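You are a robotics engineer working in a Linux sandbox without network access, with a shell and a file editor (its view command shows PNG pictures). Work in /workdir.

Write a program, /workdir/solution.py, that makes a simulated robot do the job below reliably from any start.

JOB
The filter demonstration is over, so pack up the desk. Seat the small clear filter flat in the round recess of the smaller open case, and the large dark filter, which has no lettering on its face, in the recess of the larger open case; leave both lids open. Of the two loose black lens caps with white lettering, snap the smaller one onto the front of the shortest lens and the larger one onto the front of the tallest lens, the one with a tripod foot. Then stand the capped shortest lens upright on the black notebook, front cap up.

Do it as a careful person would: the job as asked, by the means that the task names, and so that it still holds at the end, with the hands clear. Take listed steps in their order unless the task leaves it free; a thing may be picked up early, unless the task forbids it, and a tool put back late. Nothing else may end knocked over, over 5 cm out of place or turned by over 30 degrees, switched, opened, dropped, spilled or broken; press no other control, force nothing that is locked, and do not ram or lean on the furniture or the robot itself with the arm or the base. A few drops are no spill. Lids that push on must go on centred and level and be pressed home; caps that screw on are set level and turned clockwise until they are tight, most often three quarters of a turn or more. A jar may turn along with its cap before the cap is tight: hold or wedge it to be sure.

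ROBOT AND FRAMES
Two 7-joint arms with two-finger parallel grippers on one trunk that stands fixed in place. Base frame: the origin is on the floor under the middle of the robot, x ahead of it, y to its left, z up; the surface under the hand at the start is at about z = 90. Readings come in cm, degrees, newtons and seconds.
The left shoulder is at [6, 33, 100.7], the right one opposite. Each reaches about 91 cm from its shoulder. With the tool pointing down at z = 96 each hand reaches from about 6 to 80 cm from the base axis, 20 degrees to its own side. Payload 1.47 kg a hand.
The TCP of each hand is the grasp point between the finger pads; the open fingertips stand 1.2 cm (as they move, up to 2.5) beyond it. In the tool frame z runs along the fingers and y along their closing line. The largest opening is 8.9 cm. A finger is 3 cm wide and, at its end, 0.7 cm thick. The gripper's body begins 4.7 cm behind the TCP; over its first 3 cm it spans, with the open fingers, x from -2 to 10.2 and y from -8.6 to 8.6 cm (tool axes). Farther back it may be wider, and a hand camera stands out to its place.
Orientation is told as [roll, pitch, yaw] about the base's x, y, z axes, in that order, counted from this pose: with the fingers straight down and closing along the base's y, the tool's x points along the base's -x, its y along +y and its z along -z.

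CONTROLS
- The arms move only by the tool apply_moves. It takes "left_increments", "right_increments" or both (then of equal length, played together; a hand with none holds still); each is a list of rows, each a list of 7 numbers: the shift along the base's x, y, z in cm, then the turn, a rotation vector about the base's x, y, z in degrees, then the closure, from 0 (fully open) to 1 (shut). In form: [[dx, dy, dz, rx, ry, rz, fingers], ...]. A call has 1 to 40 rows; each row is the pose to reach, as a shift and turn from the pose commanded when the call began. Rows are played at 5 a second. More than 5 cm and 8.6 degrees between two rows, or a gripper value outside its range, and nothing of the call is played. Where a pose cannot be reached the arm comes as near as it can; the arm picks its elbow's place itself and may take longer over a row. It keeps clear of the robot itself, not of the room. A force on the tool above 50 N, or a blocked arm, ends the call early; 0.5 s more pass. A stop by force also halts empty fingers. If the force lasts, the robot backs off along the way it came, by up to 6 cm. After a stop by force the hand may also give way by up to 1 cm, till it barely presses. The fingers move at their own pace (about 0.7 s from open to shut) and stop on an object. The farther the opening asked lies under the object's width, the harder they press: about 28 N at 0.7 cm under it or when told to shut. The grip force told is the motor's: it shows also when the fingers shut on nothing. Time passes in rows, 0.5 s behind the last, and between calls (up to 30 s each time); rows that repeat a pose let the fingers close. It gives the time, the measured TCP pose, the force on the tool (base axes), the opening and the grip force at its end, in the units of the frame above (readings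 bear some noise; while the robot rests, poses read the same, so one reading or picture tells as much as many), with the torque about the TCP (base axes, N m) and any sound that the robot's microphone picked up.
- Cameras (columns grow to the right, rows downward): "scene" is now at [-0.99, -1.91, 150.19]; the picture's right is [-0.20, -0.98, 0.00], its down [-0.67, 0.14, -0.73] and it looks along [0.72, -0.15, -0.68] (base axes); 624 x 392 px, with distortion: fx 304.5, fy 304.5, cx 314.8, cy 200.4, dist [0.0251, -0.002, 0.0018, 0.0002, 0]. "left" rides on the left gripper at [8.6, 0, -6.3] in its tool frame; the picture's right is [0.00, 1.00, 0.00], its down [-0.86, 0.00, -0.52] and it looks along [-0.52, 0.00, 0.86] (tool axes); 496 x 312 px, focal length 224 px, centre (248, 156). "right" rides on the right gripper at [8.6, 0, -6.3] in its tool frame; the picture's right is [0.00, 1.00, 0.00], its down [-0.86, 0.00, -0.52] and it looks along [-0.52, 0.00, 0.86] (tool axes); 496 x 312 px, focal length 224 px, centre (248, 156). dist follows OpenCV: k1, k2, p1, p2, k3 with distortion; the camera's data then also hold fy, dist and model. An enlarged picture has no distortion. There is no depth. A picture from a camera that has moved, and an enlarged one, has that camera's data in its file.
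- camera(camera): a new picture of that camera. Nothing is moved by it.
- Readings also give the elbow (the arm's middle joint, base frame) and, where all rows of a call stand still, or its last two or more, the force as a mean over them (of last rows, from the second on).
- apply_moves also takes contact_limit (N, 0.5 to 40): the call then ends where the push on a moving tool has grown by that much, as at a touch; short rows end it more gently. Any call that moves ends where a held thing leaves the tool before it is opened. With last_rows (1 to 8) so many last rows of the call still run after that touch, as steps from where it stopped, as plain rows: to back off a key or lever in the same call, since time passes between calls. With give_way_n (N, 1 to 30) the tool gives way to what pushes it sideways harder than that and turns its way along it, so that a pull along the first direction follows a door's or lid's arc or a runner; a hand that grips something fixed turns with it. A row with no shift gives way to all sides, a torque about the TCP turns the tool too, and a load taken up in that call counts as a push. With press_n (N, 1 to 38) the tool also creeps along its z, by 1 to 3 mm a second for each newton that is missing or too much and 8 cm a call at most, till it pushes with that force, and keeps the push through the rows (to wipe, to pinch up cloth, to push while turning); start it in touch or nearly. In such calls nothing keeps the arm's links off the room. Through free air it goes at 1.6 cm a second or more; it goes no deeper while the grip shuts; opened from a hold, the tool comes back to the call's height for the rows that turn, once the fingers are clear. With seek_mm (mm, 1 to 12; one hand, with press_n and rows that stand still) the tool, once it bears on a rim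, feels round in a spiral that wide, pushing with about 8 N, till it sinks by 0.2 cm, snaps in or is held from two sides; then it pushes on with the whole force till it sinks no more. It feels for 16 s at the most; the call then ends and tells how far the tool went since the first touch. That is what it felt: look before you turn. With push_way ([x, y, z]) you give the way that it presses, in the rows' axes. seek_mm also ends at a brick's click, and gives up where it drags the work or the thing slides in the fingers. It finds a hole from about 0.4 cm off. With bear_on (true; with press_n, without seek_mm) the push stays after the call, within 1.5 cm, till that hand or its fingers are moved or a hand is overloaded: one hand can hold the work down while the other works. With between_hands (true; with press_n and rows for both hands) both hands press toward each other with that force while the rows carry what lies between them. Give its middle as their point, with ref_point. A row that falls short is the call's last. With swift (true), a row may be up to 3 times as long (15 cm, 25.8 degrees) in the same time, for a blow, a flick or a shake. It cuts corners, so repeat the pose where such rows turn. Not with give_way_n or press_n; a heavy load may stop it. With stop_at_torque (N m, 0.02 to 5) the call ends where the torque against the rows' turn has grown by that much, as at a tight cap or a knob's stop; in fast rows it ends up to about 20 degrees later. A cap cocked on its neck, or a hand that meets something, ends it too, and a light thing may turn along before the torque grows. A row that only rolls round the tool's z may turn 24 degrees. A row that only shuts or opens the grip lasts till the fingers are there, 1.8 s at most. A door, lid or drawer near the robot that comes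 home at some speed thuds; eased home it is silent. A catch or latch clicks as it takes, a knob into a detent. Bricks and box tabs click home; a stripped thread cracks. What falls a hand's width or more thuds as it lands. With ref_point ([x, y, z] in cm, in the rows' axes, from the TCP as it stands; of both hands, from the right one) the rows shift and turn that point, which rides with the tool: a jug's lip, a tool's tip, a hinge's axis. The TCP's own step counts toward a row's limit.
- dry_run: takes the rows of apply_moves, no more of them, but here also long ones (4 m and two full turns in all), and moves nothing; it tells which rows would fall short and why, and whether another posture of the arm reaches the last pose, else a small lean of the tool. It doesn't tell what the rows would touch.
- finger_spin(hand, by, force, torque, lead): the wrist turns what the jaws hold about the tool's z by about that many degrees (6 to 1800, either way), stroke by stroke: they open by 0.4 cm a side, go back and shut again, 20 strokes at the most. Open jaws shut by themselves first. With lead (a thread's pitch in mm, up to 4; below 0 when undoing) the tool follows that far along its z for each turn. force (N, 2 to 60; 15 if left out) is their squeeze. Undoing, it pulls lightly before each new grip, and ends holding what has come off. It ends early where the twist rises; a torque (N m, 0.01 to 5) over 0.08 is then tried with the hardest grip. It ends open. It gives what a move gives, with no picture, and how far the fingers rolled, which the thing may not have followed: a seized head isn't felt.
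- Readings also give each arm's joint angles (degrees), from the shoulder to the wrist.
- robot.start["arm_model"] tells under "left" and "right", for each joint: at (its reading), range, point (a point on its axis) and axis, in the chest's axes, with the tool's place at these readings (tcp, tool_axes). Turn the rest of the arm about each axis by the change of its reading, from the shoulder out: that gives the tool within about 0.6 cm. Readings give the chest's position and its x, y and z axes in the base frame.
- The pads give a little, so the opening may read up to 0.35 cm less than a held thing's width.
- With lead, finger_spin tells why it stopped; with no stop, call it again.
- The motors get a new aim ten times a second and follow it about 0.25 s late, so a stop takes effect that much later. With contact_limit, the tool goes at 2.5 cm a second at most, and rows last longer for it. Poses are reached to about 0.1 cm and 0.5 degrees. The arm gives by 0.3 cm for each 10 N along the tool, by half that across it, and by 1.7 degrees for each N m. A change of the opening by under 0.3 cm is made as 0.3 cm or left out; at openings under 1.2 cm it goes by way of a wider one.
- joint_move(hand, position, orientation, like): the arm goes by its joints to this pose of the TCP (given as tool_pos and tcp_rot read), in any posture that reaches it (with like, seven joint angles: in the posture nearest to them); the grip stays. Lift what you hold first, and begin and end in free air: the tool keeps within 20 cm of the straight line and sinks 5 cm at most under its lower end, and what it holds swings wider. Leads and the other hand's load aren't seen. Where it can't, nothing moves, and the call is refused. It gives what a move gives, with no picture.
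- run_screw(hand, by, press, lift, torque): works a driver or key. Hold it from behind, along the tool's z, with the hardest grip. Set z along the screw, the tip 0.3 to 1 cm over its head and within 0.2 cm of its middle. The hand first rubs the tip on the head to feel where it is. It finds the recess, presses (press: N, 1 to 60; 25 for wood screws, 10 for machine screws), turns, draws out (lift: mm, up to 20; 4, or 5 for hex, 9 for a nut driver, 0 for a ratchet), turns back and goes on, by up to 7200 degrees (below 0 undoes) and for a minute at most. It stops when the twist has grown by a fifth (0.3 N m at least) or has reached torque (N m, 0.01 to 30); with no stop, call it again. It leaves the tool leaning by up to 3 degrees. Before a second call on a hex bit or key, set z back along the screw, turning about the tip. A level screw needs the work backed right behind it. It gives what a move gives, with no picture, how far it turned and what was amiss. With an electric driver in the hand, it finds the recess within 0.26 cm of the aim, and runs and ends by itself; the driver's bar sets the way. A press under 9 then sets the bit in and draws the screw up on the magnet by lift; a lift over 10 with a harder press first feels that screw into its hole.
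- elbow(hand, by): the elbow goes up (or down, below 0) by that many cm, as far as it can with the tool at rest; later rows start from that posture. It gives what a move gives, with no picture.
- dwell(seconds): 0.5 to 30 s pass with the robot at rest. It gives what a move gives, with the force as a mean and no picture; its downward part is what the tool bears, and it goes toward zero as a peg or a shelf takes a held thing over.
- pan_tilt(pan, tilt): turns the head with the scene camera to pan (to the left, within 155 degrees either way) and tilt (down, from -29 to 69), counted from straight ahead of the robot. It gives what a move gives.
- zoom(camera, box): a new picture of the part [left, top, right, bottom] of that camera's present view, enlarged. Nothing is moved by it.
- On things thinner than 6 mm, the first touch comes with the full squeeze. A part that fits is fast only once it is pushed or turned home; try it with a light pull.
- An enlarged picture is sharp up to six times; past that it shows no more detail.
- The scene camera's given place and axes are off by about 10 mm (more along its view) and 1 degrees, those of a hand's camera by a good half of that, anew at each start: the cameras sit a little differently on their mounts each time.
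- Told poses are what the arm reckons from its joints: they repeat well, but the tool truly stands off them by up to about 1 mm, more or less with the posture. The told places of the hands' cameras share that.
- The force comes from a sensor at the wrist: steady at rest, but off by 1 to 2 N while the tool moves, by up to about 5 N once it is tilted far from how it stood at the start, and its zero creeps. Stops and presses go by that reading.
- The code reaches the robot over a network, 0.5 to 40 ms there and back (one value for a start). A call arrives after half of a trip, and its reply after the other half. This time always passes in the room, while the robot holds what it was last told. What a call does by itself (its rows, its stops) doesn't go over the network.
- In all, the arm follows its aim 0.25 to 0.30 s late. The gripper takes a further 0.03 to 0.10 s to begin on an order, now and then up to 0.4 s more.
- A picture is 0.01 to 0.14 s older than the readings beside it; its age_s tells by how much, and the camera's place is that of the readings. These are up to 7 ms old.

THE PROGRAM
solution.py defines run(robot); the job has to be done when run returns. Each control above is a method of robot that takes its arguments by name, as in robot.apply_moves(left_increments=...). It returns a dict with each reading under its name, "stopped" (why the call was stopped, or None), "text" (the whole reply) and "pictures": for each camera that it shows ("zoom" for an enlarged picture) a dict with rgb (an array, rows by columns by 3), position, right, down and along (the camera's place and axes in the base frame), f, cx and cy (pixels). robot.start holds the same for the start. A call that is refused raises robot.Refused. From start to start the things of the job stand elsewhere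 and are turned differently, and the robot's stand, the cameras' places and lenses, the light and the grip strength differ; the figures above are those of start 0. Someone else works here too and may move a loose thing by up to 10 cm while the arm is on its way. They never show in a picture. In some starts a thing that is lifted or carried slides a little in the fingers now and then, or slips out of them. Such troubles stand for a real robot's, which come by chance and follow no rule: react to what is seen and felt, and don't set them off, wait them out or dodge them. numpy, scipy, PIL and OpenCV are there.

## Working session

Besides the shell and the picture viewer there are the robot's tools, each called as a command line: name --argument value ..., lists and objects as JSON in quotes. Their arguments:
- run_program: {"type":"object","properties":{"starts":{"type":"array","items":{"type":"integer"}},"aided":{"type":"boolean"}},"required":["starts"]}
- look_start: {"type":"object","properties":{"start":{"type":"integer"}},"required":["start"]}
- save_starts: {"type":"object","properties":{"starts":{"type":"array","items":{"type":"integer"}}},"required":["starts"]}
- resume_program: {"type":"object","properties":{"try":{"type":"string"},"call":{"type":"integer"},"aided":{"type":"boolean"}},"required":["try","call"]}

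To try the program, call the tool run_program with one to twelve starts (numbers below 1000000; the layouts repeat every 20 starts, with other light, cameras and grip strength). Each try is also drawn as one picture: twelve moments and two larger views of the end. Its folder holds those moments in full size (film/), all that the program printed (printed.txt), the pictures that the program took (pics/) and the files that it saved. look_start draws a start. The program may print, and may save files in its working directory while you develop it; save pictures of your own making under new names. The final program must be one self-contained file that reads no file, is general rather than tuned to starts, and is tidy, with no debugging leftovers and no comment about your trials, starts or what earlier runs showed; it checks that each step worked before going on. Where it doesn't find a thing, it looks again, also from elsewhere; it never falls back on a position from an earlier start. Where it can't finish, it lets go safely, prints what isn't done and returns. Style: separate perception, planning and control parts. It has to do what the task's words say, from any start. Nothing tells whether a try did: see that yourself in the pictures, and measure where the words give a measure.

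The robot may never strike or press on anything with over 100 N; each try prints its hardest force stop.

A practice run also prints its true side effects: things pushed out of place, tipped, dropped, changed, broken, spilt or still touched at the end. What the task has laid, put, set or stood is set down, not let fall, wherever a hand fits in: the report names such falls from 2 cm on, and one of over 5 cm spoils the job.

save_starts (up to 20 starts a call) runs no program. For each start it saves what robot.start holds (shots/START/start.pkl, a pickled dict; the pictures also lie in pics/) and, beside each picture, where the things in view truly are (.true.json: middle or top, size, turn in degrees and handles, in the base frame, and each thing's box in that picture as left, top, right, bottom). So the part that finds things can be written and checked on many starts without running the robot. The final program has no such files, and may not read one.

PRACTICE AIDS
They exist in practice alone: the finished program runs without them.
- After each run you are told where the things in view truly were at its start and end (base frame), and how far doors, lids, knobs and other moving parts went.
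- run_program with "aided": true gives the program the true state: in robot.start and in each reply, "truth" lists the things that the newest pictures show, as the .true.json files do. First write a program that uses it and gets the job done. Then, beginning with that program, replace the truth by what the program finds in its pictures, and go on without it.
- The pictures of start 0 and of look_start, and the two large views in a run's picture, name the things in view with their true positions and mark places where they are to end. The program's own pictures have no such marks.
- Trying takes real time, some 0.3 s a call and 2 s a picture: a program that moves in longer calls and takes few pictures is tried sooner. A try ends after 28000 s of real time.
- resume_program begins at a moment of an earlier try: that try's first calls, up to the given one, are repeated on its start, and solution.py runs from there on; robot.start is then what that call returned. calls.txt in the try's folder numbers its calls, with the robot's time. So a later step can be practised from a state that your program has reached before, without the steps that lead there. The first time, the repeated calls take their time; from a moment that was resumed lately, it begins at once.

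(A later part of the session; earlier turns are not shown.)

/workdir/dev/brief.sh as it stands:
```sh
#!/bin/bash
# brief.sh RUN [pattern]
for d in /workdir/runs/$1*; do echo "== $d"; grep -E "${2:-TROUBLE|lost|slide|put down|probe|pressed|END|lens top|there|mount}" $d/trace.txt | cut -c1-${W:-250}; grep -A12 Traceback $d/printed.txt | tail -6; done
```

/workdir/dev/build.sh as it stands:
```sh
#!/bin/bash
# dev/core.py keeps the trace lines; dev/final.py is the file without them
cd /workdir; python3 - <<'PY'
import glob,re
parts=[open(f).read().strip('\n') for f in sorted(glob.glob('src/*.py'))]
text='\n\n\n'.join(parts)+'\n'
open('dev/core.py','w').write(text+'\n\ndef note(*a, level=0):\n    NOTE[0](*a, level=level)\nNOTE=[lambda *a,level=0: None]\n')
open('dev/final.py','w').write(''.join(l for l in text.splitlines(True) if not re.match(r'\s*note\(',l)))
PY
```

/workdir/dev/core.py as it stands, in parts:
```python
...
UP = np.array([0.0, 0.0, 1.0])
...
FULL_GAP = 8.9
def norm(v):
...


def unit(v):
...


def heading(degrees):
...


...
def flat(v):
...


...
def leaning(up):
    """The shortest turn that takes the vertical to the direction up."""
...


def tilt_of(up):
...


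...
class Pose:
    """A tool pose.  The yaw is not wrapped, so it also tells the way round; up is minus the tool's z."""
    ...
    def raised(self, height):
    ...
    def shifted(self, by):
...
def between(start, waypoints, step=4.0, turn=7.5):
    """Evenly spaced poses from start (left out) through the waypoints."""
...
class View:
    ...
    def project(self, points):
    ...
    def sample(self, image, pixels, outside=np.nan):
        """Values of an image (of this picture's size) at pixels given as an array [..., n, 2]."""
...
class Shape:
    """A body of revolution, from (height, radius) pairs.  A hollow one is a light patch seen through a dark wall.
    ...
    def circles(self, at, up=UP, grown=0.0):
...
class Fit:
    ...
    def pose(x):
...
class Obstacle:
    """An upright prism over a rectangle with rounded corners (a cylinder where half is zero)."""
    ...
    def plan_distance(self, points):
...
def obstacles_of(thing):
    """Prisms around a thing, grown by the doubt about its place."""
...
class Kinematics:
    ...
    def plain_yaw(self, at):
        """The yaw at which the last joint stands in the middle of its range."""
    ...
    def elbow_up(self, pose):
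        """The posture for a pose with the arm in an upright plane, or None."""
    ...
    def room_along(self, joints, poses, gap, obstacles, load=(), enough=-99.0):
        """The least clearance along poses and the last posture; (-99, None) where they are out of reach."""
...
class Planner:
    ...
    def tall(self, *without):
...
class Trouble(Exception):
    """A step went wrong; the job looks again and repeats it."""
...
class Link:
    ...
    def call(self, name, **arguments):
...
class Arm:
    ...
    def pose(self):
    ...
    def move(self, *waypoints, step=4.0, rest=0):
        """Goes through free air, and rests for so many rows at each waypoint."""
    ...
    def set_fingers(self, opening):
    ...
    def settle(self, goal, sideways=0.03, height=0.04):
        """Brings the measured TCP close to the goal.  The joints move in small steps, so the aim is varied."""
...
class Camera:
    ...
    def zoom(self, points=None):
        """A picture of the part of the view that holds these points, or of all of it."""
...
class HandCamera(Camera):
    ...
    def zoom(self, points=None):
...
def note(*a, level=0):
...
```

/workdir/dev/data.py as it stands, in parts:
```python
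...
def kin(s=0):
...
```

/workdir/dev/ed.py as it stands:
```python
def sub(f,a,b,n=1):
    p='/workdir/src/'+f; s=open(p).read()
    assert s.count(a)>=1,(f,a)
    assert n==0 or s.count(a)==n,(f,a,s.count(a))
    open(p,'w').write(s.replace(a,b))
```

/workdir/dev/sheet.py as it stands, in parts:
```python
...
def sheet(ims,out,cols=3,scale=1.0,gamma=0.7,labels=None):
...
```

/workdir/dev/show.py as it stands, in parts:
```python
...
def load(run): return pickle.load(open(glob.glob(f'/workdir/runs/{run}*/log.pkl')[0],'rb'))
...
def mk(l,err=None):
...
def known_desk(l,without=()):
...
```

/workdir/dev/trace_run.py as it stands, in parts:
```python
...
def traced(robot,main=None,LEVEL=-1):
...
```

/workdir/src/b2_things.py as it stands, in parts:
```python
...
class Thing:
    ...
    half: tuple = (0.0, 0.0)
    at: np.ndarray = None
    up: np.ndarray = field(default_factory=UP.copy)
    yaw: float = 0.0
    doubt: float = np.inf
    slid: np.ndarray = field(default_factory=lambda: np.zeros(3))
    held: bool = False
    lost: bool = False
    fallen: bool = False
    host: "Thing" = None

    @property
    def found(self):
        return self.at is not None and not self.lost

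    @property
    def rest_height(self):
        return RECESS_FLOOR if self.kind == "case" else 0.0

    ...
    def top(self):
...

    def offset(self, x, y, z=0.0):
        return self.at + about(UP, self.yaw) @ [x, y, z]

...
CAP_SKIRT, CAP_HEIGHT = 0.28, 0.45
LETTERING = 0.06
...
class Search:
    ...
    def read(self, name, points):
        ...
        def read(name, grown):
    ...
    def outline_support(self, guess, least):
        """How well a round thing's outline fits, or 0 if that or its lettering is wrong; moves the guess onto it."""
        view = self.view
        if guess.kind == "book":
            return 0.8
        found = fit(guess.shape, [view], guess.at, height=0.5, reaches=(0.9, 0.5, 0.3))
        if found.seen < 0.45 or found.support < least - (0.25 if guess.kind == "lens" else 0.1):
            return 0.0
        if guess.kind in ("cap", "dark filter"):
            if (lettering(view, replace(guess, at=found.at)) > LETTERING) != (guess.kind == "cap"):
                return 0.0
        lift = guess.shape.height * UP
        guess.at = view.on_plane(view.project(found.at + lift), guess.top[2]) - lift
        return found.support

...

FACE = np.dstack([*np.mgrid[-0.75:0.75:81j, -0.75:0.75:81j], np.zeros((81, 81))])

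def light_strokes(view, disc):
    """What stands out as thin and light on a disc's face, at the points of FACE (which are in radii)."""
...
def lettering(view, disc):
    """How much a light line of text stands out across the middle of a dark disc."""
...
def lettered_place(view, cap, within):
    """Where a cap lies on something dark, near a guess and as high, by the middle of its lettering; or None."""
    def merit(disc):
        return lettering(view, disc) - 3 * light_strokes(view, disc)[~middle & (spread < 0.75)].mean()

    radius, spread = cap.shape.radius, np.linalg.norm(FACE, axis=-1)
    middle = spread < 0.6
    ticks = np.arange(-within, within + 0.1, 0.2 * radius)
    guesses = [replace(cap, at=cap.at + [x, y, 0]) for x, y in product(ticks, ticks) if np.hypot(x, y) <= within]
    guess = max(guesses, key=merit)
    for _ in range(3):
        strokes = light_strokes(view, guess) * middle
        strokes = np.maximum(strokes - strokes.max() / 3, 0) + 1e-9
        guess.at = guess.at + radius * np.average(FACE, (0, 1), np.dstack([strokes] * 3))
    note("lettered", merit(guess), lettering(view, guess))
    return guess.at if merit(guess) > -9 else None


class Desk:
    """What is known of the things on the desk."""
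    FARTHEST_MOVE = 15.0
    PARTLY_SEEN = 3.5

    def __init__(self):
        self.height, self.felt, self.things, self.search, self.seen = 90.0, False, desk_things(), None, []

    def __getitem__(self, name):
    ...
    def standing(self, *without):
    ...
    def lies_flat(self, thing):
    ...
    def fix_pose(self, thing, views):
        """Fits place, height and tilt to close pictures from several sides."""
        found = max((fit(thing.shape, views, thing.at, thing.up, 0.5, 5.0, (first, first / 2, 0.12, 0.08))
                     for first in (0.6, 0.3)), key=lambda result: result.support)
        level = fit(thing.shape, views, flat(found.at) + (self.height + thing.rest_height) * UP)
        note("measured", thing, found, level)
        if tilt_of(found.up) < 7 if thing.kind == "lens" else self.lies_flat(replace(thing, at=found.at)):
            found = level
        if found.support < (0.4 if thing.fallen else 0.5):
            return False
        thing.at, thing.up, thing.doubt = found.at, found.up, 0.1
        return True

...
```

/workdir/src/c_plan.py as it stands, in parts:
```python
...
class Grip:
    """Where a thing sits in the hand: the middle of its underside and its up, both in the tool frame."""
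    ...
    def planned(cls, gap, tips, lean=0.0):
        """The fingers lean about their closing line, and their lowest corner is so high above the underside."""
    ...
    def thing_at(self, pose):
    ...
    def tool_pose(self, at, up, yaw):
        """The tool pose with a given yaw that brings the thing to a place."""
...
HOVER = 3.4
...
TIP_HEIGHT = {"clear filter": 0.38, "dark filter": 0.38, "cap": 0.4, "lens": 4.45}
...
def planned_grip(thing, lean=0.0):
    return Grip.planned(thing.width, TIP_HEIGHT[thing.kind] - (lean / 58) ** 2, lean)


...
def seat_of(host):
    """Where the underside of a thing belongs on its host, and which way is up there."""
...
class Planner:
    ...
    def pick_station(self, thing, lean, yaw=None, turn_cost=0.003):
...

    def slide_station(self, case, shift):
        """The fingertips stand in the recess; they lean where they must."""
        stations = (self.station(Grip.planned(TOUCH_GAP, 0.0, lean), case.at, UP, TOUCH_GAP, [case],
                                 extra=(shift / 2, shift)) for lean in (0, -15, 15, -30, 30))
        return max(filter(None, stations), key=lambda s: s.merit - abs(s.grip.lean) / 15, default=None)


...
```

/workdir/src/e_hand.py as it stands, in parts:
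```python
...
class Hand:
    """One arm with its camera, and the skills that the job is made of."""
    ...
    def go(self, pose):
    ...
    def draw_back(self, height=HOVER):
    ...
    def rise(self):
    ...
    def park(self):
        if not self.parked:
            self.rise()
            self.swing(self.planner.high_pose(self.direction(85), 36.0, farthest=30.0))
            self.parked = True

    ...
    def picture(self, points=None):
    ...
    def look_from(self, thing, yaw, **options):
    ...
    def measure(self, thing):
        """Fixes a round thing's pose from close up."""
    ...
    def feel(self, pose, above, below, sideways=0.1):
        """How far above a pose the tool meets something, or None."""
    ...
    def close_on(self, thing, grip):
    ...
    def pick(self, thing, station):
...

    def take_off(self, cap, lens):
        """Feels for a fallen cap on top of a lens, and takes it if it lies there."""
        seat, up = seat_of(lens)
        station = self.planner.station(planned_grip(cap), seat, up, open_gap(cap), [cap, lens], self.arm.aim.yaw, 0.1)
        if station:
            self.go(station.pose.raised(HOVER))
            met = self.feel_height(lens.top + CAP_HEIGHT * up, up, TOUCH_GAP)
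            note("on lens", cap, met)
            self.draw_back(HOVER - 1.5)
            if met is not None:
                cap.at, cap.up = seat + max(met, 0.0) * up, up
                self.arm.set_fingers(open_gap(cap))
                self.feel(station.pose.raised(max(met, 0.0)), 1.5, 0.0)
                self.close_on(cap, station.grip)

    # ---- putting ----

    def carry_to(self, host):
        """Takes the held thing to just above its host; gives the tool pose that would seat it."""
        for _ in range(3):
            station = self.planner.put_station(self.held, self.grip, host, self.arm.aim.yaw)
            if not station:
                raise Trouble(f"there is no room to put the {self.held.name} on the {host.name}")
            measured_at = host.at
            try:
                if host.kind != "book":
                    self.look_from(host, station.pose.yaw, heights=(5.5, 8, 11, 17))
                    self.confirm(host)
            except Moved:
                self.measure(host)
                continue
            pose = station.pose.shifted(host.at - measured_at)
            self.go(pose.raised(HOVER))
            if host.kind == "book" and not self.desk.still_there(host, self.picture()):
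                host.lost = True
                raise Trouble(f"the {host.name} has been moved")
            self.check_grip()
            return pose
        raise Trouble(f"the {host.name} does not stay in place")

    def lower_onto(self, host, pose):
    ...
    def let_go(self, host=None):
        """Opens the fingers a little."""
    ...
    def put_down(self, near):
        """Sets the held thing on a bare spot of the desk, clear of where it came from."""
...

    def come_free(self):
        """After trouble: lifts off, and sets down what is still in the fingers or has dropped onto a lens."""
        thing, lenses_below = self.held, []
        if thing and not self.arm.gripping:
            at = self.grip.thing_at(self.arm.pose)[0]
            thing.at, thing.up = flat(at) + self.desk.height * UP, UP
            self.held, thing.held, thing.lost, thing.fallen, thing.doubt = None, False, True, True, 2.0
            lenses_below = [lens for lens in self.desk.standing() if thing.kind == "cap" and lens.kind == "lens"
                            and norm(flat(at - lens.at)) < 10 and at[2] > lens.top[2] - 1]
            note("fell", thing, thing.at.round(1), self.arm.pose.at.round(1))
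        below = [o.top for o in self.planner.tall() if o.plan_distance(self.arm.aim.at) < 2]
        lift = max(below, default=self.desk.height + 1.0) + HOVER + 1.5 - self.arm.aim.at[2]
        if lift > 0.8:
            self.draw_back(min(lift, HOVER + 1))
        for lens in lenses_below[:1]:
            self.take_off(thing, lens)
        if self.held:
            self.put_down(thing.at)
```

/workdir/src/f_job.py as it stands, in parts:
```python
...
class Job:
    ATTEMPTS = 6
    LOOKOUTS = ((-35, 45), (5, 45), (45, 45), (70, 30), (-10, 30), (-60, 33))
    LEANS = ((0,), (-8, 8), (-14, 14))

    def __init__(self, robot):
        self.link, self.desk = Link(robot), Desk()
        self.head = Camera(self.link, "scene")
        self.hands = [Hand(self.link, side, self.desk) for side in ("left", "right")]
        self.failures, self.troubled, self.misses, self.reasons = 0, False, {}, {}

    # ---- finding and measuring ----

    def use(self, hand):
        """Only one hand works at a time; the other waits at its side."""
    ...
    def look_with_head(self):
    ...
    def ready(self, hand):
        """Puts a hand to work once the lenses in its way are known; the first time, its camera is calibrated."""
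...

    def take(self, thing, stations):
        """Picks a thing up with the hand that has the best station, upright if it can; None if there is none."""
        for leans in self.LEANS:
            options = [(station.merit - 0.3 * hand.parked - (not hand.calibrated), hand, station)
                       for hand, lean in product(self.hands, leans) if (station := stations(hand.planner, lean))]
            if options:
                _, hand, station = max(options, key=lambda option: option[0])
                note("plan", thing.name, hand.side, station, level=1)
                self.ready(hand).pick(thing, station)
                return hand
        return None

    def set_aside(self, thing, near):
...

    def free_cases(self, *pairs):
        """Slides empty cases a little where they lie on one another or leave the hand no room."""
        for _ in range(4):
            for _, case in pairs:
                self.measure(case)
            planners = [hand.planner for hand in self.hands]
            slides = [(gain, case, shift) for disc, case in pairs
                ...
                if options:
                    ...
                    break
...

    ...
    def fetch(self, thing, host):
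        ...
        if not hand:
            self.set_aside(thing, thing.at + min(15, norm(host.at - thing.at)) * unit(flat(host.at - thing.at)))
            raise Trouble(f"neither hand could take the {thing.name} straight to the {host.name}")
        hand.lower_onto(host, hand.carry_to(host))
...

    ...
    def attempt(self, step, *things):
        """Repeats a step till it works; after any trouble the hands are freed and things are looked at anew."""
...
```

```bash
cd /workdir/dev; cat > t4.py <<'E'
from show import *
from data import kin
K=kin(0); print(K['left'].limits.round())
for x,z in((36,126),(42,126),(46,122),(42,132)):
  for side,k in K.items():
    s=np.sign(k.shoulder[1]); row=[]
    for yaw in range(45,361,45):
        M=np.array([x,0,z]); way=[Pose(M+[0,8*s,0],yaw,unit([0,s*a,1-a])) for a in(0,.5,1)]+[Pose(M*1.,yaw,np.array([0,s,0.]))]
        q=k.elbow_up(way[0])
        if q is None: continue
        room,q=k.room_along(q,between(way[0],way[1:],2,8),8.9,[Obstacle(np.zeros(3),100,500)])
        row.append(f'{yaw}:{room:.0f}'+(str(q.round().astype(int).tolist()) if yaw==180 and q is not None else ''))
    print(x,z,side,*row)
E
python3 t4.py
```

```text
[[-171.  171.]
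 [-112.  114.]
 [-171.  171.]
 [  33.  177.]
 [-171.  171.]
 [ -91.  174.]
 [-171.  171.]]
36 126 left 45:0 90:0 135:0 180:0[54, -36, -23, 135, 86, 53, -14] 225:0 270:0
36 126 right 90:0 135:0 180:0[54, -36, -23, 135, 86, 53, -15] 225:0 270:0 315:0 360:-99
42 126 left 45:1 90:1 135:1 180:1[38, -21, -17, 126, 90, 67, -17] 225:1 270:1 315:1
42 126 right 45:1 90:1 135:1 180:1[38, -21, -17, 126, 90, 67, -17] 225:1 270:1 315:1 360:-99
46 122 left 45:1 90:1 135:1 180:1[32, -12, -15, 123, 93, 74, -23] 225:1 270:1 315:1
46 122 right 45:1 90:1 135:1 180:1[32, -12, -15, 123, 93, 74, -23] 225:1 270:1 315:1 360:-99
42 132 left
42 132 right
```

```bash
cd /workdir/dev; python3 - <<'E'
from ed import sub
sub('b2_things.py','lettering(view, disc) - 3 * light','lettering(view, disc) - 2 * light')
sub('b2_things.py','merit(guess) > -9','merit(guess) > 0')
sub('b2_things.py','''    fallen: bool = False
''','''    fallen: bool = False
    face_down: bool = False
''')
sub('b2_things.py','''    def offset(self, x, y, z=0.0):''','''    def turn_over(self):
        self.face_down = not self.face_down
        self.shape = Shape([(self.shape.height - z, radius) for z, radius in self.shape.corners[::-1]])

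    def offset(self, x, y, z=0.0):''')
sub('b2_things.py','''        if guess.kind in ("cap", "dark filter"):
            if (lettering(view, replace(guess, at=found.at)) > LETTERING) != (guess.kind == "cap"):
                return 0.0
''','''        if guess.kind == "dark filter" or guess.kind == "cap" and not (guess.fallen or guess.face_down):
            if (lettering(view, replace(guess, at=found.at)) > LETTERING) != (guess.kind == "cap"):
                return 0.0
''')
sub('b2_things.py','''        """Fits place, height and tilt to close pictures from several sides."""
''','''        """Fits place, height and tilt to close pictures from several sides, which also show a fallen cap's side."""
        if thing.kind == "cap" and thing.fallen:
            if (max(lettering(view, thing) for view in views) < LETTERING) != thing.face_down:
                thing.turn_over()
''')
sub('c_plan.py','''    return Grip.planned(thing.width, TIP_HEIGHT[thing.kind] - (lean / 58) ** 2, lean)''','''    tips = 0.0 if thing.face_down else TIP_HEIGHT[thing.kind] - (lean / 58) ** 2
    return Grip.planned(thing.width, max(tips, 0.08), lean)''')
sub('c_plan.py','''    def slide_station(self, case, shift):''','''    def level_way(self, grip, at, roll):
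        """Poses in which the tool turns from upright to level, facing the other arm, and brings a grip to a place."""
        out = np.array([0.0, np.sign(self.kinematics.shoulder[1]), 0.0])
        return [grip.tool_pose(at + back * out, unit(up), 180 - roll * out[1])
                for back, up in ((16, UP), (16, UP + out), (12, out), (0, out))]

    def slide_station(self, case, shift):''')
s=open('/workdir/src/e_hand.py').read()
i=s.index('    def take_off(self, cap, lens):'); j=s.index('    # ---- putting ----')
s=s[:i]+'''    def take_off(self, cap, lens):
        """Looks for a fallen cap on top of a lens, and takes it if it lies there."""
        self.arm.set_fingers(FULL_GAP)
        self.look_from(lens, self.arm.aim.yaw, margin=4.0)
        view = self.picture(np.vstack(cap.shape.circles(lens.top, UP, lens.shape.radius)))
        at = lettered_place(view, replace(cap, at=seat_of(lens)[0]), lens.shape.radius)
        note("on lens", cap, at)
        station = at is not None and self.planner.station(planned_grip(cap), at, UP, FULL_GAP, [cap, lens],
                                                          self.arm.aim.yaw)
        if station:
            cap.at = at
            self.go(station.pose.raised(HOVER))
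            self.feel(station.pose, 1.5, 0.0)
            self.close_on(cap, station.grip)

    def reach_across(self, grip, at, roll):
        """Brings a grip to a place between the arms, with the hand level."""
        *way, goal = self.planner.level_way(grip, at, roll)
        self.go(way[0])
        self.arm.move(*way[1:], goal.raised(1.5))
        self.arm.move(goal, step=0.5)
        self.arm.settle(goal, 0.06, 0.06)

    def turn_upright(self):
        """Backs a level hand away from the other one and points it down again."""
        aim = self.arm.aim
        if tilt_of(aim.up) > 45:
            at = aim.at + (14 - abs(aim.at[1])) * unit(flat(aim.up))
            self.arm.move(*(Pose(at, aim.yaw, unit(up)) for up in (aim.up, aim.up + UP, UP)))

    def take_over(self, giver, meeting):
        """Takes a cap from the other hand by its other side, with the fingers across that hand's."""
        cap = giver.held
        giver.reach_across(giver.grip, meeting, 0.0)
        at, up = giver.grip.thing_at(giver.arm.pose)
        at, grip = at + cap.shape.height * up, Grip.planned(cap.width, 0.2)
        self.arm.set_fingers(FULL_GAP)
        self.reach_across(grip, at, 90.0)
        self.arm.set_fingers(cap.width - 0.9)
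        if not self.arm.gripping:
            self.arm.set_fingers(FULL_GAP)
            raise Trouble(f"the {self.side} hand missed the {cap.name}")
        giver.let_go()
        cap.turn_over()
        cap.at, cap.up = at, -up
        self.close_on(cap, grip)

'''+s[j:]
open('/workdir/src/e_hand.py','w').write(s)
sub('e_hand.py','''        below = [o.top for''','''        self.turn_upright()
        below = [o.top for''')
sub('f_job.py','''    LEANS = ((0,), (-8, 8), (-14, 14))
''','''    LEANS, STEEP_LEANS = (0, 8, 14), (22, 30, 38)
''')
s=open('/workdir/src/f_job.py').read()
i=s.index('    def take(self, thing, stations):'); j=s.index('    def free_cases(self')
s=s[:i]+'''    def take(self, thing, stations, leans=LEANS):
        """Picks a thing up with the hand that has the best station, upright if it can; None if there is none."""
        for size in leans:
            options = [(station.merit - 0.3 * hand.parked - (not hand.calibrated), hand, station)
                       for hand, lean in product(self.hands, {-size, size}) if (station := stations(hand.planner, lean))]
            if options:
                _, hand, station = max(options, key=lambda option: option[0])
                note("plan", thing.name, hand.side, station, level=1)
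                self.ready(hand).pick(thing, station)
                return hand
        return None

    def take_anyhow(self, thing):
        hand = self.take(thing, lambda planner, lean: planner.pick_station(thing, lean), self.LEANS + self.STEEP_LEANS)
        if not hand:
            raise Trouble(f"neither hand can take the {thing.name}")
        return hand

    def turn_over(self, cap):
        """Passes a cap from one hand to the other, which lays it down the other way up."""
        meeting = np.array([42.0, 0.0, self.desk.height + 36])
        self.look_with_head()
        giver, near = self.take_anyhow(cap), (meeting + cap.at) / 2
        taker = next(hand for hand in self.hands if hand is not giver)
        taker.take_over(giver, meeting)
        giver.turn_upright()
        taker.turn_upright()
        self.use(taker).put_down(near)

    def lay_flat(self, thing):
        """Measures a thing; one that lies face down or on something else is first laid on the bare desk."""
        self.measure(thing)
        if thing.face_down:
            self.turn_over(thing)
            self.measure(thing)
        elif not self.desk.lies_flat(thing):
            self.take_anyhow(thing).put_down(thing.at)
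            self.measure(thing)
        thing.fallen = False

'''+s[j:]
open('/workdir/src/f_job.py','w').write(s)
sub('f_job.py','''            self.set_aside(thing, thing.at + min(15, norm(host.at - thing.at)) * unit(flat(host.at - thing.at)))
''','''            way = flat(host.at - thing.at)
            self.take_anyhow(thing).put_down(thing.at + min(15, norm(way)) * unit(way))
''')
E
bash build.sh
cat > /workdir/dev/drops.py <<'E'
"""practice mains: a thing is let go on purpose, to try the recovery"""
from trace_run import *
PAIR={'large cap':'tall lens','small cap':'short lens','short lens':'notebook','clear filter':'small case','dark filter':'large case'}
def drop_main(cases):
    def main(robot):
        J=core.Job(robot); D=J.desk; J.attempt(J.get_bearings)
        for name,off,height in cases:
            thing,host=D[name],D[PAIR[name]]; step={'cap':J.snap_on,'lens':J.stand}.get(thing.kind,J.seat)
            if off=='flip':
                J.measure(thing); J.attempt(J.turn_over,thing); thing.turn_over(); thing.fallen=True
                core.note('TEST flipped',thing)
            else:
                orig=core.Hand.lower_onto; todo=[1]
                def lower(self,host,pose,off=off,height=height,todo=todo):
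                    if not todo: return orig(self,host,pose)
                    todo.pop(); self.go(pose.raised(height).shifted(np.array(off,float))); self.arm.set_fingers(FULL_GAP); self.link.call('dwell',seconds=1.5)
                    core.note('TEST dropped',self.held); raise Trouble('test drop')
                core.Hand.lower_onto=lower
            J.attempt(step,thing,host)
            if off!='flip': core.Hand.lower_onto=orig
            core.note('TEST done',thing,thing.host is host)
        J.use(None); J.head.zoom()
    return main
E
cat > /workdir/solution.py <<'E'
import sys; sys.path.insert(0,'/workdir/dev')
from drops import *
def run(robot): traced(robot,drop_main([('large cap','flip',0),('small cap',(1.5,1,0),3.4),('short lens',(0,0,0),3.4)]))
E
```

```text
(no output)
```

run_program --starts '[60]' --aided true

```text
start 60: the program ran to its end; ended at 1235 s after 785 calls; force stops 0; side effects: none; picture: runs/031_start60/film.png
truly, at the start (base frame, cm): 58mm UV filter middle [42.4, -4.5, 90.3], turned -67.0 degrees; 58mm UV filter case top [59.4, 1.5, 90.3], turned 147.0 degrees; 77mm polarizing filter middle [34.0, -13.0, 90.2], turned -90.0 degrees; 77mm polarizing filter case top [49.0, -13.0, 90.3], turned 90.0 degrees; standard prime lens middle [43.0, -26.0, 93.6], turned -90.0 degrees; telephoto zoom lens middle [47.0, 15.0, 101.5], turned -90.0 degrees; standard prime rear cap middle [43.0, -26.0, 90.7], turned -90.0 degrees; notebook middle [47.0, -43.0, 90.6], turned -90.0 degrees; telephoto lens focus ring middle [47.0, 15.0, 107.3], turned to 0.0 degrees (shut 0.0, open 110.0); telephoto lens zoom ring middle [47.0, 15.0, 102.5], turned to 0.0 degrees (shut 0.0, open 80.0); tripod collar middle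 [47.0, 13.6, 97.2], turned to 0.0 degrees (shut 0.0, open 90.0); telephoto zoom rear cap middle [47.0, 15.0, 90.7], turned -90.0 degrees; 58mm UV filter case middle [59.4, 1.5, 90.4], turned 147.0 degrees; telephoto zoom front cap middle [33.0, 15.0, 90.4], turned -90.0 degrees; 58mm UV filter case lid middle [63.6, 8.1, 90.5], turned to 175.0 degrees (shut 0.0, open 175.0); 77mm polarizing filter case middle [49.0, -13.0, 90.4], turned 90.0 degrees
truly, at the end (base frame, cm): 58mm UV filter middle [42.4, -4.5, 90.3], turned -67.0 degrees; 58mm UV filter case top [59.4, 1.5, 90.3], turned 147.0 degrees; 77mm polarizing filter middle [34.0, -13.0, 90.2], turned -90.0 degrees; 77mm polarizing filter case top [49.0, -13.0, 90.3], turned 90.0 degrees; standard prime lens middle [47.2, -43.0, 94.9], turned -94.0 degrees; telephoto zoom lens middle [46.9, 15.0, 101.5], turned -90.0 degrees; standard prime rear cap middle [47.2, -43.0, 92.0], turned -94.0 degrees; notebook middle [47.0, -43.0, 90.6], turned -90.0 degrees
truly, parts that move: telephoto lens focus ring turns from 0 (shut) to 110 (open) degrees: 0 at the start, 0 to 0 on the way, 0 at the end; telephoto lens zoom ring turns from 0 (shut) to 80 (open) degrees: 0 at the start, 0 to 0 on the way, 0 at the end; tripod collar turns from 0 (shut) to 90 (open) degrees: 0 at the start, 0 to 0 on the way, 0 at the end; 58mm UV filter case lid turns from 0 (shut) to 175 (open) degrees: 175 at the start, 175 to 175 on the way, 175 at the end; standard lens focus ring turns from 0 (shut) to 110 (open) degrees: 0 at the start, 0 to 0 on the way, 0 at the end; 77mm polarizer ring turns from 0 (shut) to 360 (open) degrees: -0 at the start, -0 to -0 on the way, -0 at the end; 58mm neutral density filter case lid turns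 from 0 (shut) to 175 (open) degrees: -0 at the start, -0 to -0 on the way, -0 at the end; 77mm polarizing filter case lid turns from 0 (shut) to 175 (open) degrees: 175 at the start, 175 to 175 on the way, 175 at the end
cpu 37 pics 148
```

```bash
cd /workdir; W=200 dev/brief.sh 031 'TEST|TROUBLE|END|pressed|fell|put down|on lens|lettered|gripped|lens top'
```

```text
== /workdir/runs/031_start60
168s #23 gripped large cap left 7.92 24.9
195s #23 gripped large cap right 7.71 17.2
213s #23 TROUBLE the right arm did not arrive: stopped in row 18 (right hand): the held thing left the tool; the commanded pose is now the measured one
213s #23 fell large cap [33.4 9.3 t180 z90.0 y28.0] [33.5  9.4 90. ] [33.5  9.4 95.2]
272s #29 gripped large cap left 7.88 22.4
276s #29 TROUBLE the left arm did not arrive: stopped in row 9 (left hand): the held thing left the tool; the commanded pose is now the measured one
276s #29 fell large cap [39.1 17.5 t9 z89.7 y-125.0] [33.4  9.3 90. ] [ 33.4   9.3 125. ]
332s #35 gripped large cap right 7.92 27.9
334s #35 TROUBLE the right hand finds no clear way
359s #35 put down large cap [38.7 5.8 t0 z90.0 y-128.0] [38.7  5.8 90. ] -0.07
392s #37 gripped large cap left 7.88 22.8
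422s #37 gripped large cap right 7.88 24.7
448s #37 put down large cap [32.3 8.5 t180 z90.0 y6.0] [32.3  8.8 90. ] 0.45
451s #37 TEST flipped large cap [32.3 8.5 t180 z90.0 y6.0]
518s #45 gripped large cap left 7.92 23.0
545s #45 gripped large cap right 7.92 22.6
573s #45 put down large cap [31.2 6.2 t0 z90.0 y-51.0] [31.2  6.3 90. ] 0.03
613s #49 gripped large cap left 7.92 24.9
666s #50 pressed 20 True 0.17 [-0.03  0.05 -0.  ]
669s #50 TEST done large cap [46.9 15.0 t0 z112.0 y-49.0] True
722s #57 gripped small cap right 6.00 25.2
734s #58 TEST dropped small cap [44.5 -25.0 t0 z96.3 y-87.0]
734s #58 TROUBLE test drop
734s #58 fell small cap [44.5 -25.0 t0 z96.3 y-87.0] [ 44.5 -25.   90. ] [ 44.6 -25.  101.9]
736s #59 lettered 0.14 0.24
736s #59 on lens small cap [44.5 -25.0 t0 z96.3 y-87.0] [ 44.3617062  -25.0764744   96.01193988]
745s #59 gripped small cap right 6.00 21.9
766s #59 put down small cap [34.3 -27.1 t0 z90.0 y104.0] [ 34.4 -27.1  90. ] -0.26
819s #66 gripped small cap right 6.00 25.0
892s #71 pressed 20 True 0.18 [ 0.09 -0.04 -0.01]
895s #71 TEST done small cap [43.2 -26.1 t0 z96.1 y-117.0] True
932s #76 gripped short lens right 7.39 24.8
942s #77 TEST dropped short lens [47.2 -43.0 t0 z92.1 y-94.0]
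942s #77 TROUBLE test drop
942s #77 fell short lens [47.2 -43.0 t0 z92.1 y-94.0] [ 47.2 -43.   90. ] [ 47.3 -43.  101. ]
1002s #91 TROUBLE not found: short lens
1061s #105 TROUBLE not found: short lens
1120s #119 TROUBLE not found: short lens
1175s #133 TROUBLE not found: short lens
1230s #147 TROUBLE not found: short lens
1230s #147 TEST done short lens [47.2 -43.0 t0 z92.1 y-94.0] False
END clear filter: [-17.   -6.   -0.1] t0/0 z[90.0, 90.7] | dark filter: [-15.    0.   -0.2] t0/0 z[90.0, 90.5] | small cap: [0.  0.  2.9] t0/0 z[97.4, 98.2] | large cap: [ 0.   0.  10.8] t0/0 z[112.0,
```

```bash
cd /workdir/dev; python3 -c "
from show import *
L=load('031_start60'); L2=load('030_start52'); L3=load('030_start69');L4=load('030_start74')
ims=[L[76],L[77],L[78],L2[-1],L3[-1],L4[-1]]
out=[]
for l in ims:
    v=mk(l); D=known_desk(l); p=v.project(D['notebook'].at).astype(int); h=70
    im=cv2.copyMakeBorder(l['pic']['rgb'],200,200,200,200,0)[p[1]+200-h:p[1]+200+h,p[0]+200-111:p[0]+200+111]; out.append(im[...,::-1])
sheet(out,'/workdir/view/a.png',cols=3,scale=.8)"; grep -A3 "332s #35" ../runs/031_start60/trace.txt | cut -c1-200; grep -B8 "332s #35" ../runs/031_start60/trace.txt | grep plan
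```

```text
332s #35 gripped large cap right 7.92 27.9
334s #35    true-grip [-0.05  0.02 -0.06] tilt 0
334s #35 go right []
334s #35 TROUBLE the right hand finds no clear way
310s #34 plan large cap right (merit 2.64 yaw 337 lean 22)
```

View /workdir/view/a.png

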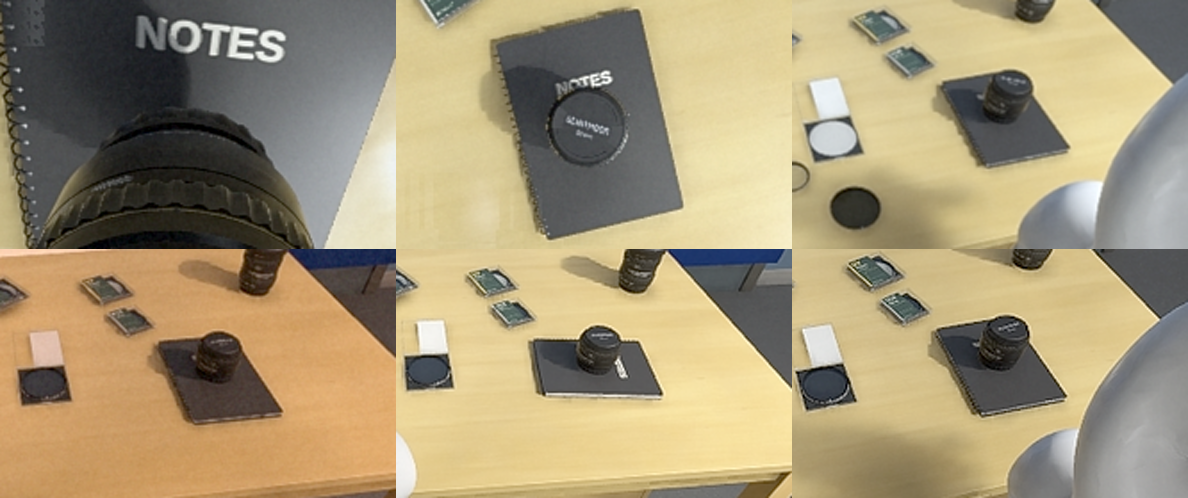

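```bash
cd /workdir/dev; python3 - <<'E'
from ed import sub
s=open('/workdir/src/b2_things.py').read()
i=s.index('FACE = np.dstack'); j=s.index('class Desk:')
s=s[:i]+'''def light_strokes(view, disc, extent=0.75):
    """A grid in the plane of a disc's face, in radii, and what stands out as thin and light at its points."""
    x, y = np.meshgrid(*[np.arange(-extent, extent + 0.01, 0.01875)] * 2)
    grid = np.dstack([x, y, 0 * x])
    pixels = view.project(disc.top + disc.shape.radius * grid @ leaning(disc.up).T)
    light = cv2.GaussianBlur(np.log(view.sample(view.rgb, pixels, 999.0).sum(-1) + 30), (0, 0), 1.0)
    return grid, cv2.morphologyEx(light, cv2.MORPH_TOPHAT, cv2.getStructuringElement(cv2.MORPH_ELLIPSE, (17, 17)))


def lettering(view, disc):
    """How much a light line of text stands out across the middle of a dark disc."""
    (grid, strokes), best = light_strokes(view, disc), 0.0
    for angle in range(0, 180, 10):
        along, across = grid @ heading(angle), np.abs(grid @ heading(angle + 90))
        band = [strokes[(across < 0.15) & (abs(along - part) < 0.09)].mean() for part in (-0.3, -0.15, 0.15, 0.3)]
        beside = strokes[(abs(across - 0.45) < 0.075) & (abs(along) < 0.45)].mean()
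        best = max(best, float(min(band) - beside))
    return best


def centred_on_text(view, cap):
    """How much a cap's face shows text and nothing around it, and its place with the text in the middle."""
    for _ in range(4):
        grid, strokes = light_strokes(view, cap)
        spread = np.linalg.norm(grid, axis=-1)
        text = np.maximum(strokes[spread < 0.6] - strokes[spread < 0.6].max() / 3, 0) + 1e-9
        cap = replace(cap, at=cap.at + cap.shape.radius * text @ grid[spread < 0.6] / text.sum())
    return lettering(view, cap) - 2 * strokes[(spread > 0.6) & (spread < 0.75)].mean(), cap.at


def lettered_place(views, cap, within):
    """Where all pictures show a cap's lettering, near a guess and as high as that; or None."""
    reach = within / cap.shape.radius
    grids, maps = zip(*(light_strokes(view, cap, reach + 0.75) for view in views))
    strokes = np.min([cv2.GaussianBlur(values, (0, 0), 13) for values in maps], axis=0)
    peaks = (strokes == maximum_filter(strokes, 21)) & (np.linalg.norm(grids[0], axis=-1) < reach)
    best, place = 0.0, None
    for peak in grids[0][peaks][np.argsort(-strokes[peaks])[:12]]:
        guess = replace(cap, at=cap.at + cap.shape.radius * peak)
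        merits, places = zip(*(centred_on_text(view, guess) for view in views))
        note("lettered", np.round(merits, 2), np.round(places, 1).tolist(), level=1)
        if min(merits) > best and norm(np.ptp(places, axis=0)) < 1.0:
            best, place = min(merits), np.mean(places, axis=0)
    return place


'''+s[j:]
open('/workdir/src/b2_things.py','w').write(s)
s=open('/workdir/src/e_hand.py').read()
i=s.index('    def take_off(self, cap, lens):'); j=s.index('    def reach_across(')
s=s[:i]+'''    def take_off(self, thing, base):
        """Takes a fallen cap off a lens, or the capped lens off the notebook, if its lettering shows there."""
        cap = thing if thing.kind == "cap" else self.desk["small cap"]
        seat, lift = seat_of(base)[0], (thing.shape.height - CAP_SKIRT) * (cap is not thing) * UP
        guess, within, views = replace(cap, at=seat + lift, up=UP), base.shape.radius, []
        self.arm.set_fingers(FULL_GAP)
        for spin in (-50, 50):
            self.look_from(guess, self.arm.kinematics.plain_yaw(seat) + spin, heights=(9, 14, 20, 26), margin=within - 2)
            views.append(self.picture(np.vstack(cap.shape.circles(guess.at, UP, within))))
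        at = lettered_place(views, guess, within)
        note("on top", thing, at)
        if at is not None and obstacles_of(base)[0].plan_distance(at) < 1:
            thing.at = at - lift
            station = self.planner.station(planned_grip(thing), thing.at, UP, FULL_GAP, [thing, base], self.arm.aim.yaw)
            if station:
                self.go(station.pose.raised(HOVER))
                self.feel(station.pose, 2.5, 0.0)
                self.close_on(thing, station.grip)

'''+s[j:]
i=s.index('    def come_free(self):')
s=s[:i]+'''    def come_free(self):
        """After trouble: lifts off, and sets down what is still in the fingers or has dropped onto its host."""
        thing, bases = self.held, []
        if thing and not self.arm.gripping:
            at = self.grip.thing_at(self.arm.pose)[0]
            thing.at, thing.up = flat(at) + self.desk.height * UP, UP
            self.held, thing.held, thing.lost, thing.fallen, thing.doubt = None, False, True, True, 2.0
            bases = [base for base in self.desk.standing() if (thing.kind, base.kind) in (("cap", "lens"), ("lens", "book"))
                     and obstacles_of(base)[0].plan_distance(at) < 8 and at[2] > base.top[2] - 1]
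            note("fell", thing, thing.at.round(1), self.arm.pose.at.round(1))
        self.turn_upright()
        below = [o.top for o in self.planner.tall() if o.plan_distance(self.arm.aim.at) < 2]
        lift = max(below, default=self.desk.height + 1.0) + HOVER + 1.5 - self.arm.aim.at[2]
        if lift > 0.8:
            self.draw_back(min(lift, HOVER + 1))
        for base in bases[:1]:
            self.take_off(thing, base)
        if self.held:
            self.put_down(thing.at)
'''
open('/workdir/src/e_hand.py','w').write(s)
sub('e_hand.py','''        self.go(way[0])
''','''        self.rise()
        self.go(way[0])
''')
E
bash build.sh
cat > /workdir/solution.py <<'E'
import sys; sys.path.insert(0,'/workdir/dev')
from drops import *
def run(robot): traced(robot,drop_main([('large cap',(2,-2,0),3.4),('small cap',(0,0,0),2),('short lens',(-3,3,0),3.4)]))
E
```

```text
(no output)
```

run_program --starts '[61,63]' --aided true

```text
start 61: the program ran to its end; ended at 905 s after 530 calls; force stops 0; side effects: none; picture: runs/032_start61/film.png
truly, at the start (base frame, cm): 58mm UV filter middle [40.9, 9.9, 90.3], turned 38.0 degrees; 58mm UV filter case top [57.7, 16.7, 90.3], turned 83.0 degrees; 77mm polarizing filter middle [44.0, 2.0, 90.2], turned -90.0 degrees; 77mm polarizing filter case top [59.0, 2.0, 90.3], turned 90.0 degrees; standard prime lens middle [53.0, -11.0, 93.6], turned -90.0 degrees; telephoto zoom lens middle [57.0, 30.0, 101.5], turned -90.0 degrees; standard prime rear cap middle [53.0, -11.0, 90.7], turned -90.0 degrees; notebook middle [57.0, -28.0, 90.6], turned -90.0 degrees; telephoto lens focus ring middle [57.0, 30.0, 107.3], turned to 0.0 degrees (shut 0.0, open 110.0); standard lens focus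 ring middle [53.0, -11.0, 94.9], turned to 0.0 degrees (shut 0.0, open 110.0); telephoto lens zoom ring middle [57.0, 30.0, 102.5], turned to 0.0 degrees (shut 0.0, open 80.0); standard prime front cap middle [42.0, -14.0, 90.4], turned -90.0 degrees; telephoto zoom front cap middle [43.0, 30.0, 90.4], turned -90.0 degrees; 77mm polarizer ring middle [44.0, 2.0, 90.6], turned to -0.0 degrees (shut 0.0, open 360.0); tripod collar middle [57.0, 28.6, 97.2], turned to 0.0 degrees (shut 0.0, open 90.0); 58mm UV filter case middle [57.7, 16.7, 90.4], turned 83.0 degrees
truly, at the end (base frame, cm): 58mm UV filter middle [46.3, 11.2, 90.3], turned 38.0 degrees; 58mm UV filter case top [57.7, 16.7, 90.3], turned 83.0 degrees; 77mm polarizing filter middle [44.0, 2.0, 90.2], turned -90.0 degrees; 77mm polarizing filter case top [59.0, 2.0, 90.3], turned 90.0 degrees; standard prime lens middle [53.7, -25.3, 94.9], turned -89.0 degrees; telephoto zoom lens middle [57.0, 30.0, 101.5], turned -90.0 degrees; standard prime rear cap middle [53.7, -25.3, 92.0], turned -89.0 degrees; notebook middle [57.0, -28.0, 90.6], turned -90.0 degrees
truly, parts that move: telephoto lens focus ring turns from 0 (shut) to 110 (open) degrees: 0 at the start, 0 to 0 on the way, 0 at the end; standard lens focus ring turns from 0 (shut) to 110 (open) degrees: 0 at the start, 0 to 0 on the way, 0 at the end; telephoto lens zoom ring turns from 0 (shut) to 80 (open) degrees: 0 at the start, 0 to 0 on the way, 0 at the end; 77mm polarizer ring turns from 0 (shut) to 360 (open) degrees: -0 at the start, -0 to -0 on the way, -0 at the end; tripod collar turns from 0 (shut) to 90 (open) degrees: 0 at the start, 0 to 0 on the way, 0 at the end; 58mm UV filter case lid turns from 0 (shut) to 175 (open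) degrees: 175 at the start, 175 to 175 on the way, 175 at the end; 77mm polarizing filter case lid turns from 0 (shut) to 175 (open) degrees: 175 at the start, 175 to 175 on the way, 175 at the end; 58mm polarizing filter case lid turns from 0 (shut) to 175 (open) degrees: -0 at the start, -0 to -0 on the way, -0 at the end
cpu 29 pics 128

start 63: the program ran to its end; ended at 880 s after 554 calls; force stops 0; side effects: none; picture: runs/032_start63/film.png
truly, at the start (base frame, cm): 58mm UV filter middle [37.3, 16.5, 90.3], turned -123.0 degrees; 58mm UV filter case top [59.4, 16.4, 90.3], turned -141.0 degrees; 77mm polarizing filter middle [44.0, 7.0, 90.2], turned -90.0 degrees; 77mm polarizing filter case top [59.0, 7.3, 90.9], turned 90.0 degrees; standard prime lens middle [53.0, -6.0, 93.6], turned -90.0 degrees; telephoto zoom lens middle [57.0, 35.0, 101.5], turned -90.0 degrees; standard prime rear cap middle [53.0, -6.0, 90.7], turned -90.0 degrees; notebook middle [57.0, -23.0, 90.6], turned -90.0 degrees; standard lens focus ring middle [53.0, -6.0, 94.9], turned to 0.0 degrees (shut 0.0, open 110.0); standard prime front cap middle [42.0, -9.0, 90.4], turned -90.0 degrees; 77mm polarizer ring middle [44.0, 7.0, 90.6], turned to -0.0 degrees (shut 0.0, open 360.0); 77mm polarizing filter case middle [59.0, 7.3, 90.9], turned 90.0 degrees; telephoto lens focus ring middle [57.0, 35.0, 107.3], turned to 0.0 degrees (shut 0.0, open 110.0)
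truly, at the end (base frame, cm): 58mm UV filter middle [37.3, 16.5, 90.3], turned -123.0 degrees; 58mm UV filter case top [59.4, 16.4, 90.3], turned -141.0 degrees; 77mm polarizing filter middle [44.0, 7.0, 90.2], turned -90.0 degrees; 77mm polarizing filter case top [59.0, 7.3, 90.9], turned 90.0 degrees; standard prime lens middle [57.1, -23.1, 94.9], turned -89.0 degrees; telephoto zoom lens middle [57.1, 34.9, 101.5], turned -90.0 degrees; standard prime rear cap middle [57.1, -23.1, 92.0], turned -89.0 degrees; notebook middle [57.0, -23.0, 90.6], turned -90.0 degrees
truly, parts that move: standard lens focus ring turns from 0 (shut) to 110 (open) degrees: 0 at the start, 0 to 0 on the way, 0 at the end; 77mm polarizer ring turns from 0 (shut) to 360 (open) degrees: -0 at the start, -0 to -0 on the way, -0 at the end; telephoto lens focus ring turns from 0 (shut) to 110 (open) degrees: 0 at the start, 0 to 0 on the way, 0 at the end; telephoto lens zoom ring turns from 0 (shut) to 80 (open) degrees: 0 at the start, 0 to 0 on the way, 0 at the end; tripod collar turns from 0 (shut) to 90 (open) degrees: 0 at the start, 0 to 0 on the way, 0 at the end; 58mm UV filter case lid turns from 0 (shut) to 175 (open) degrees: 175 at the start, 175 to 175 on the way, 175 at the end; 77mm polarizing filter case lid turns from 0 (shut) to 175 (open) degrees: 175 at the start, 175 to 175 on the way, 175 at the end; 58mm neutral density filter case lid turns from 0 (shut) to 175 (open) degrees: -0 at the start, -0 to -0 on the way, -0 at the end
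cpu 20 pics 96
```

```bash
cd /workdir; W=170 dev/brief.sh 032 'TEST|TROUBLE|END|pressed|fell|put down|on top|lettered \[ ?0\.[0-9]* +0|lens top'
```

```text
== /workdir/runs/032_start61
170s #25 TROUBLE the fingers did not get down beside the large cap
222s #32 TROUBLE the fingers did not get down beside the large cap
275s #39 TROUBLE the fingers did not get down beside the large cap
327s #46 TROUBLE the fingers did not get down beside the large cap
379s #53 TROUBLE the fingers did not get down beside the large cap
432s #60 TROUBLE the fingers did not get down beside the large cap
432s #60 TEST done large cap [43.0 30.0 t0 z90.0 y-90.0] False
489s #67 TROUBLE the fingers did not get down beside the small cap
537s #74 TROUBLE the fingers did not get down beside the small cap
600s #81 TROUBLE the fingers did not get down beside the small cap
657s #88 TROUBLE the fingers did not get down beside the small cap
705s #95 TROUBLE the fingers did not get down beside the small cap
761s #102 TROUBLE the fingers did not get down beside the small cap
761s #102 TEST done small cap [42.0 -14.0 t0 z90.0 y-90.0] False
819s #108 TEST dropped short lens [53.7 -25.3 t0 z92.1 y-89.0]
819s #108 TROUBLE test drop
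819s #108 fell short lens [53.7 -25.3 t0 z92.1 y-89.0] [ 53.6 -25.2  90.7] [ 53.7 -25.2 101.6]
828s #110 lettered [0.62 0.32] [[62.8, -30.6, 98.0], [62.4, -25.6, 98.0]]
828s #110 on top short lens [53.7 -25.3 t0 z92.1 y-89.0] None
865s #118 TROUBLE the short lens is not in sight
891s #124 TROUBLE the left hand finds no clear way
895s #125 TROUBLE the left hand finds no clear way
897s #126 TROUBLE the left hand finds no clear way
900s #127 TROUBLE the left hand finds no clear way
900s #127 TEST done short lens [53.7 -25.3 t0 z92.1 y-89.0] False
END clear filter: [-11.4  -5.5  -0.1] t0/0 z[90.0, 90.7] | dark filter: [-15.    0.   -0.2] t0/0 z[90.0, 90.5] | small cap: [-11.7  11.3  -4.5] t0/0 z[90.0, 90.8] | large
== /workdir/runs/032_start63
204s #31 TEST dropped large cap [59.1 32.9 t0 z112.2 y-80.0]
204s #31 TROUBLE test drop
204s #31 fell large cap [59.1 32.9 t0 z112.2 y-80.0] [59.1 33.  90.1] [ 59.1  33.  117.4]
212s #33 lettered [0.26 0.16] [[59.2, 33.0, 112.1], [59.2, 32.8, 112.1]]
212s #33 on top large cap [59.1 32.9 t0 z112.2 y-80.0] [ 59.17939263  32.88699605 112.07465531]
240s #33 put down large cap [67.2 22.9 t0 z90.0 y-109.0] [67.2 22.9 90.1] -0.17
345s #41 pressed 20 True 0.19 [ 0.1  -0.01 -0.06]
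348s #41 TEST done large cap [57.1 34.9 t0 z112.0 y-107.0] True
406s #48 TROUBLE the right arm did not arrive: stopped in row 4 (right hand): the held thing left the tool; the commanded pose is now the measured one
406s #48 fell small cap [40.2 -7.9 t1 z90.0 y-88.0] [42.  -9.1 90.1] [ 42.   -9.1 101.8]
416s #50 on top small cap [40.2 -7.9 t0 z90.0 y-88.0] None
494s #62 TEST dropped small cap [53.0 -6.0 t0 z96.2 y-94.0]
494s #62 TROUBLE test drop
494s #62 fell small cap [53.0 -6.0 t0 z96.2 y-94.0] [52.9 -6.1 90.1] [ 52.9  -6.1 100.6]
505s #64 lettered [0.21 0.2 ] [[52.9, -6.1, 96.1], [53.0, -6.0, 96.1]]
505s #64 lettered [0.04 0.04] [[56.8, -6.3, 96.1], [55.5, -3.6, 96.1]]
505s #64 on top small cap [53.0 -6.0 t0 z96.2 y-94.0] [52.98899091 -6.08312151 96.1080771 ]
532s #64 put down small cap [42.9 -8.0 t0 z90.0 y-10.0] [43.  -8.1 90.1] -0.19
643s #72 pressed 20 True 0.21 [ 0.08 -0.06  0.06]
646s #72 TEST done small cap [53.0 -6.1 t0 z96.1 y-2.0] True
691s #77 TROUBLE the right arm did not arrive: stopped in row 2 (right hand): the held thing left the tool; the commanded pose is now the measured one
691s #77 fell short lens [54.7 -7.3 t0 z90.8 y-96.0] [53.  -6.1 90.1] [53.  -6.1 99.8]
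759s #87 TEST dropped short lens [54.1 -20.2 t0 z92.1 y-95.0]
759s #87 TROUBLE test drop
759s #87 fell short lens [54.1 -20.2 t0 z92.1 y-95.0] [ 54.  -20.2  90.1] [ 54.1 -20.2 101. ]
768s #89 lettered [0.57 0.32] [[62.6, -24.5, 97.4], [61.9, -21.7, 97.4]]
768s #89 lettered [0.37 0.18] [[54.2, -20.1, 97.4], [54.3, -20.1, 97.4]]
768s #89 lettered [0.04 0.52] [[64.8, -18.9, 97.4], [61.9, -20.6, 97.4]]
768s #89 on top short lens [54.1 -20.2 t0 z92.1 y-95.0] [ 54.27848618 -20.1379106   97.42114766]
794s #89 put down short lens [54.3 -8.2 t0 z90.8 y-92.0] [54.3 -8.1 90.1] 0.03
872s #95 lens top -0.00
874s #95 TEST done short lens [57.1 -23.1 t0 z92.1 y-89.0] True
END clear filter: [-22.1   0.1  -0.1] t0/0 z[90.0, 90.7] | dark filter: [-15.   -0.3  -0.7] t0/5 z[90.0, 90.5] | small cap: [0.  0.  2.9] t0/0 z[97.4, 98.2] | large cap: 
```

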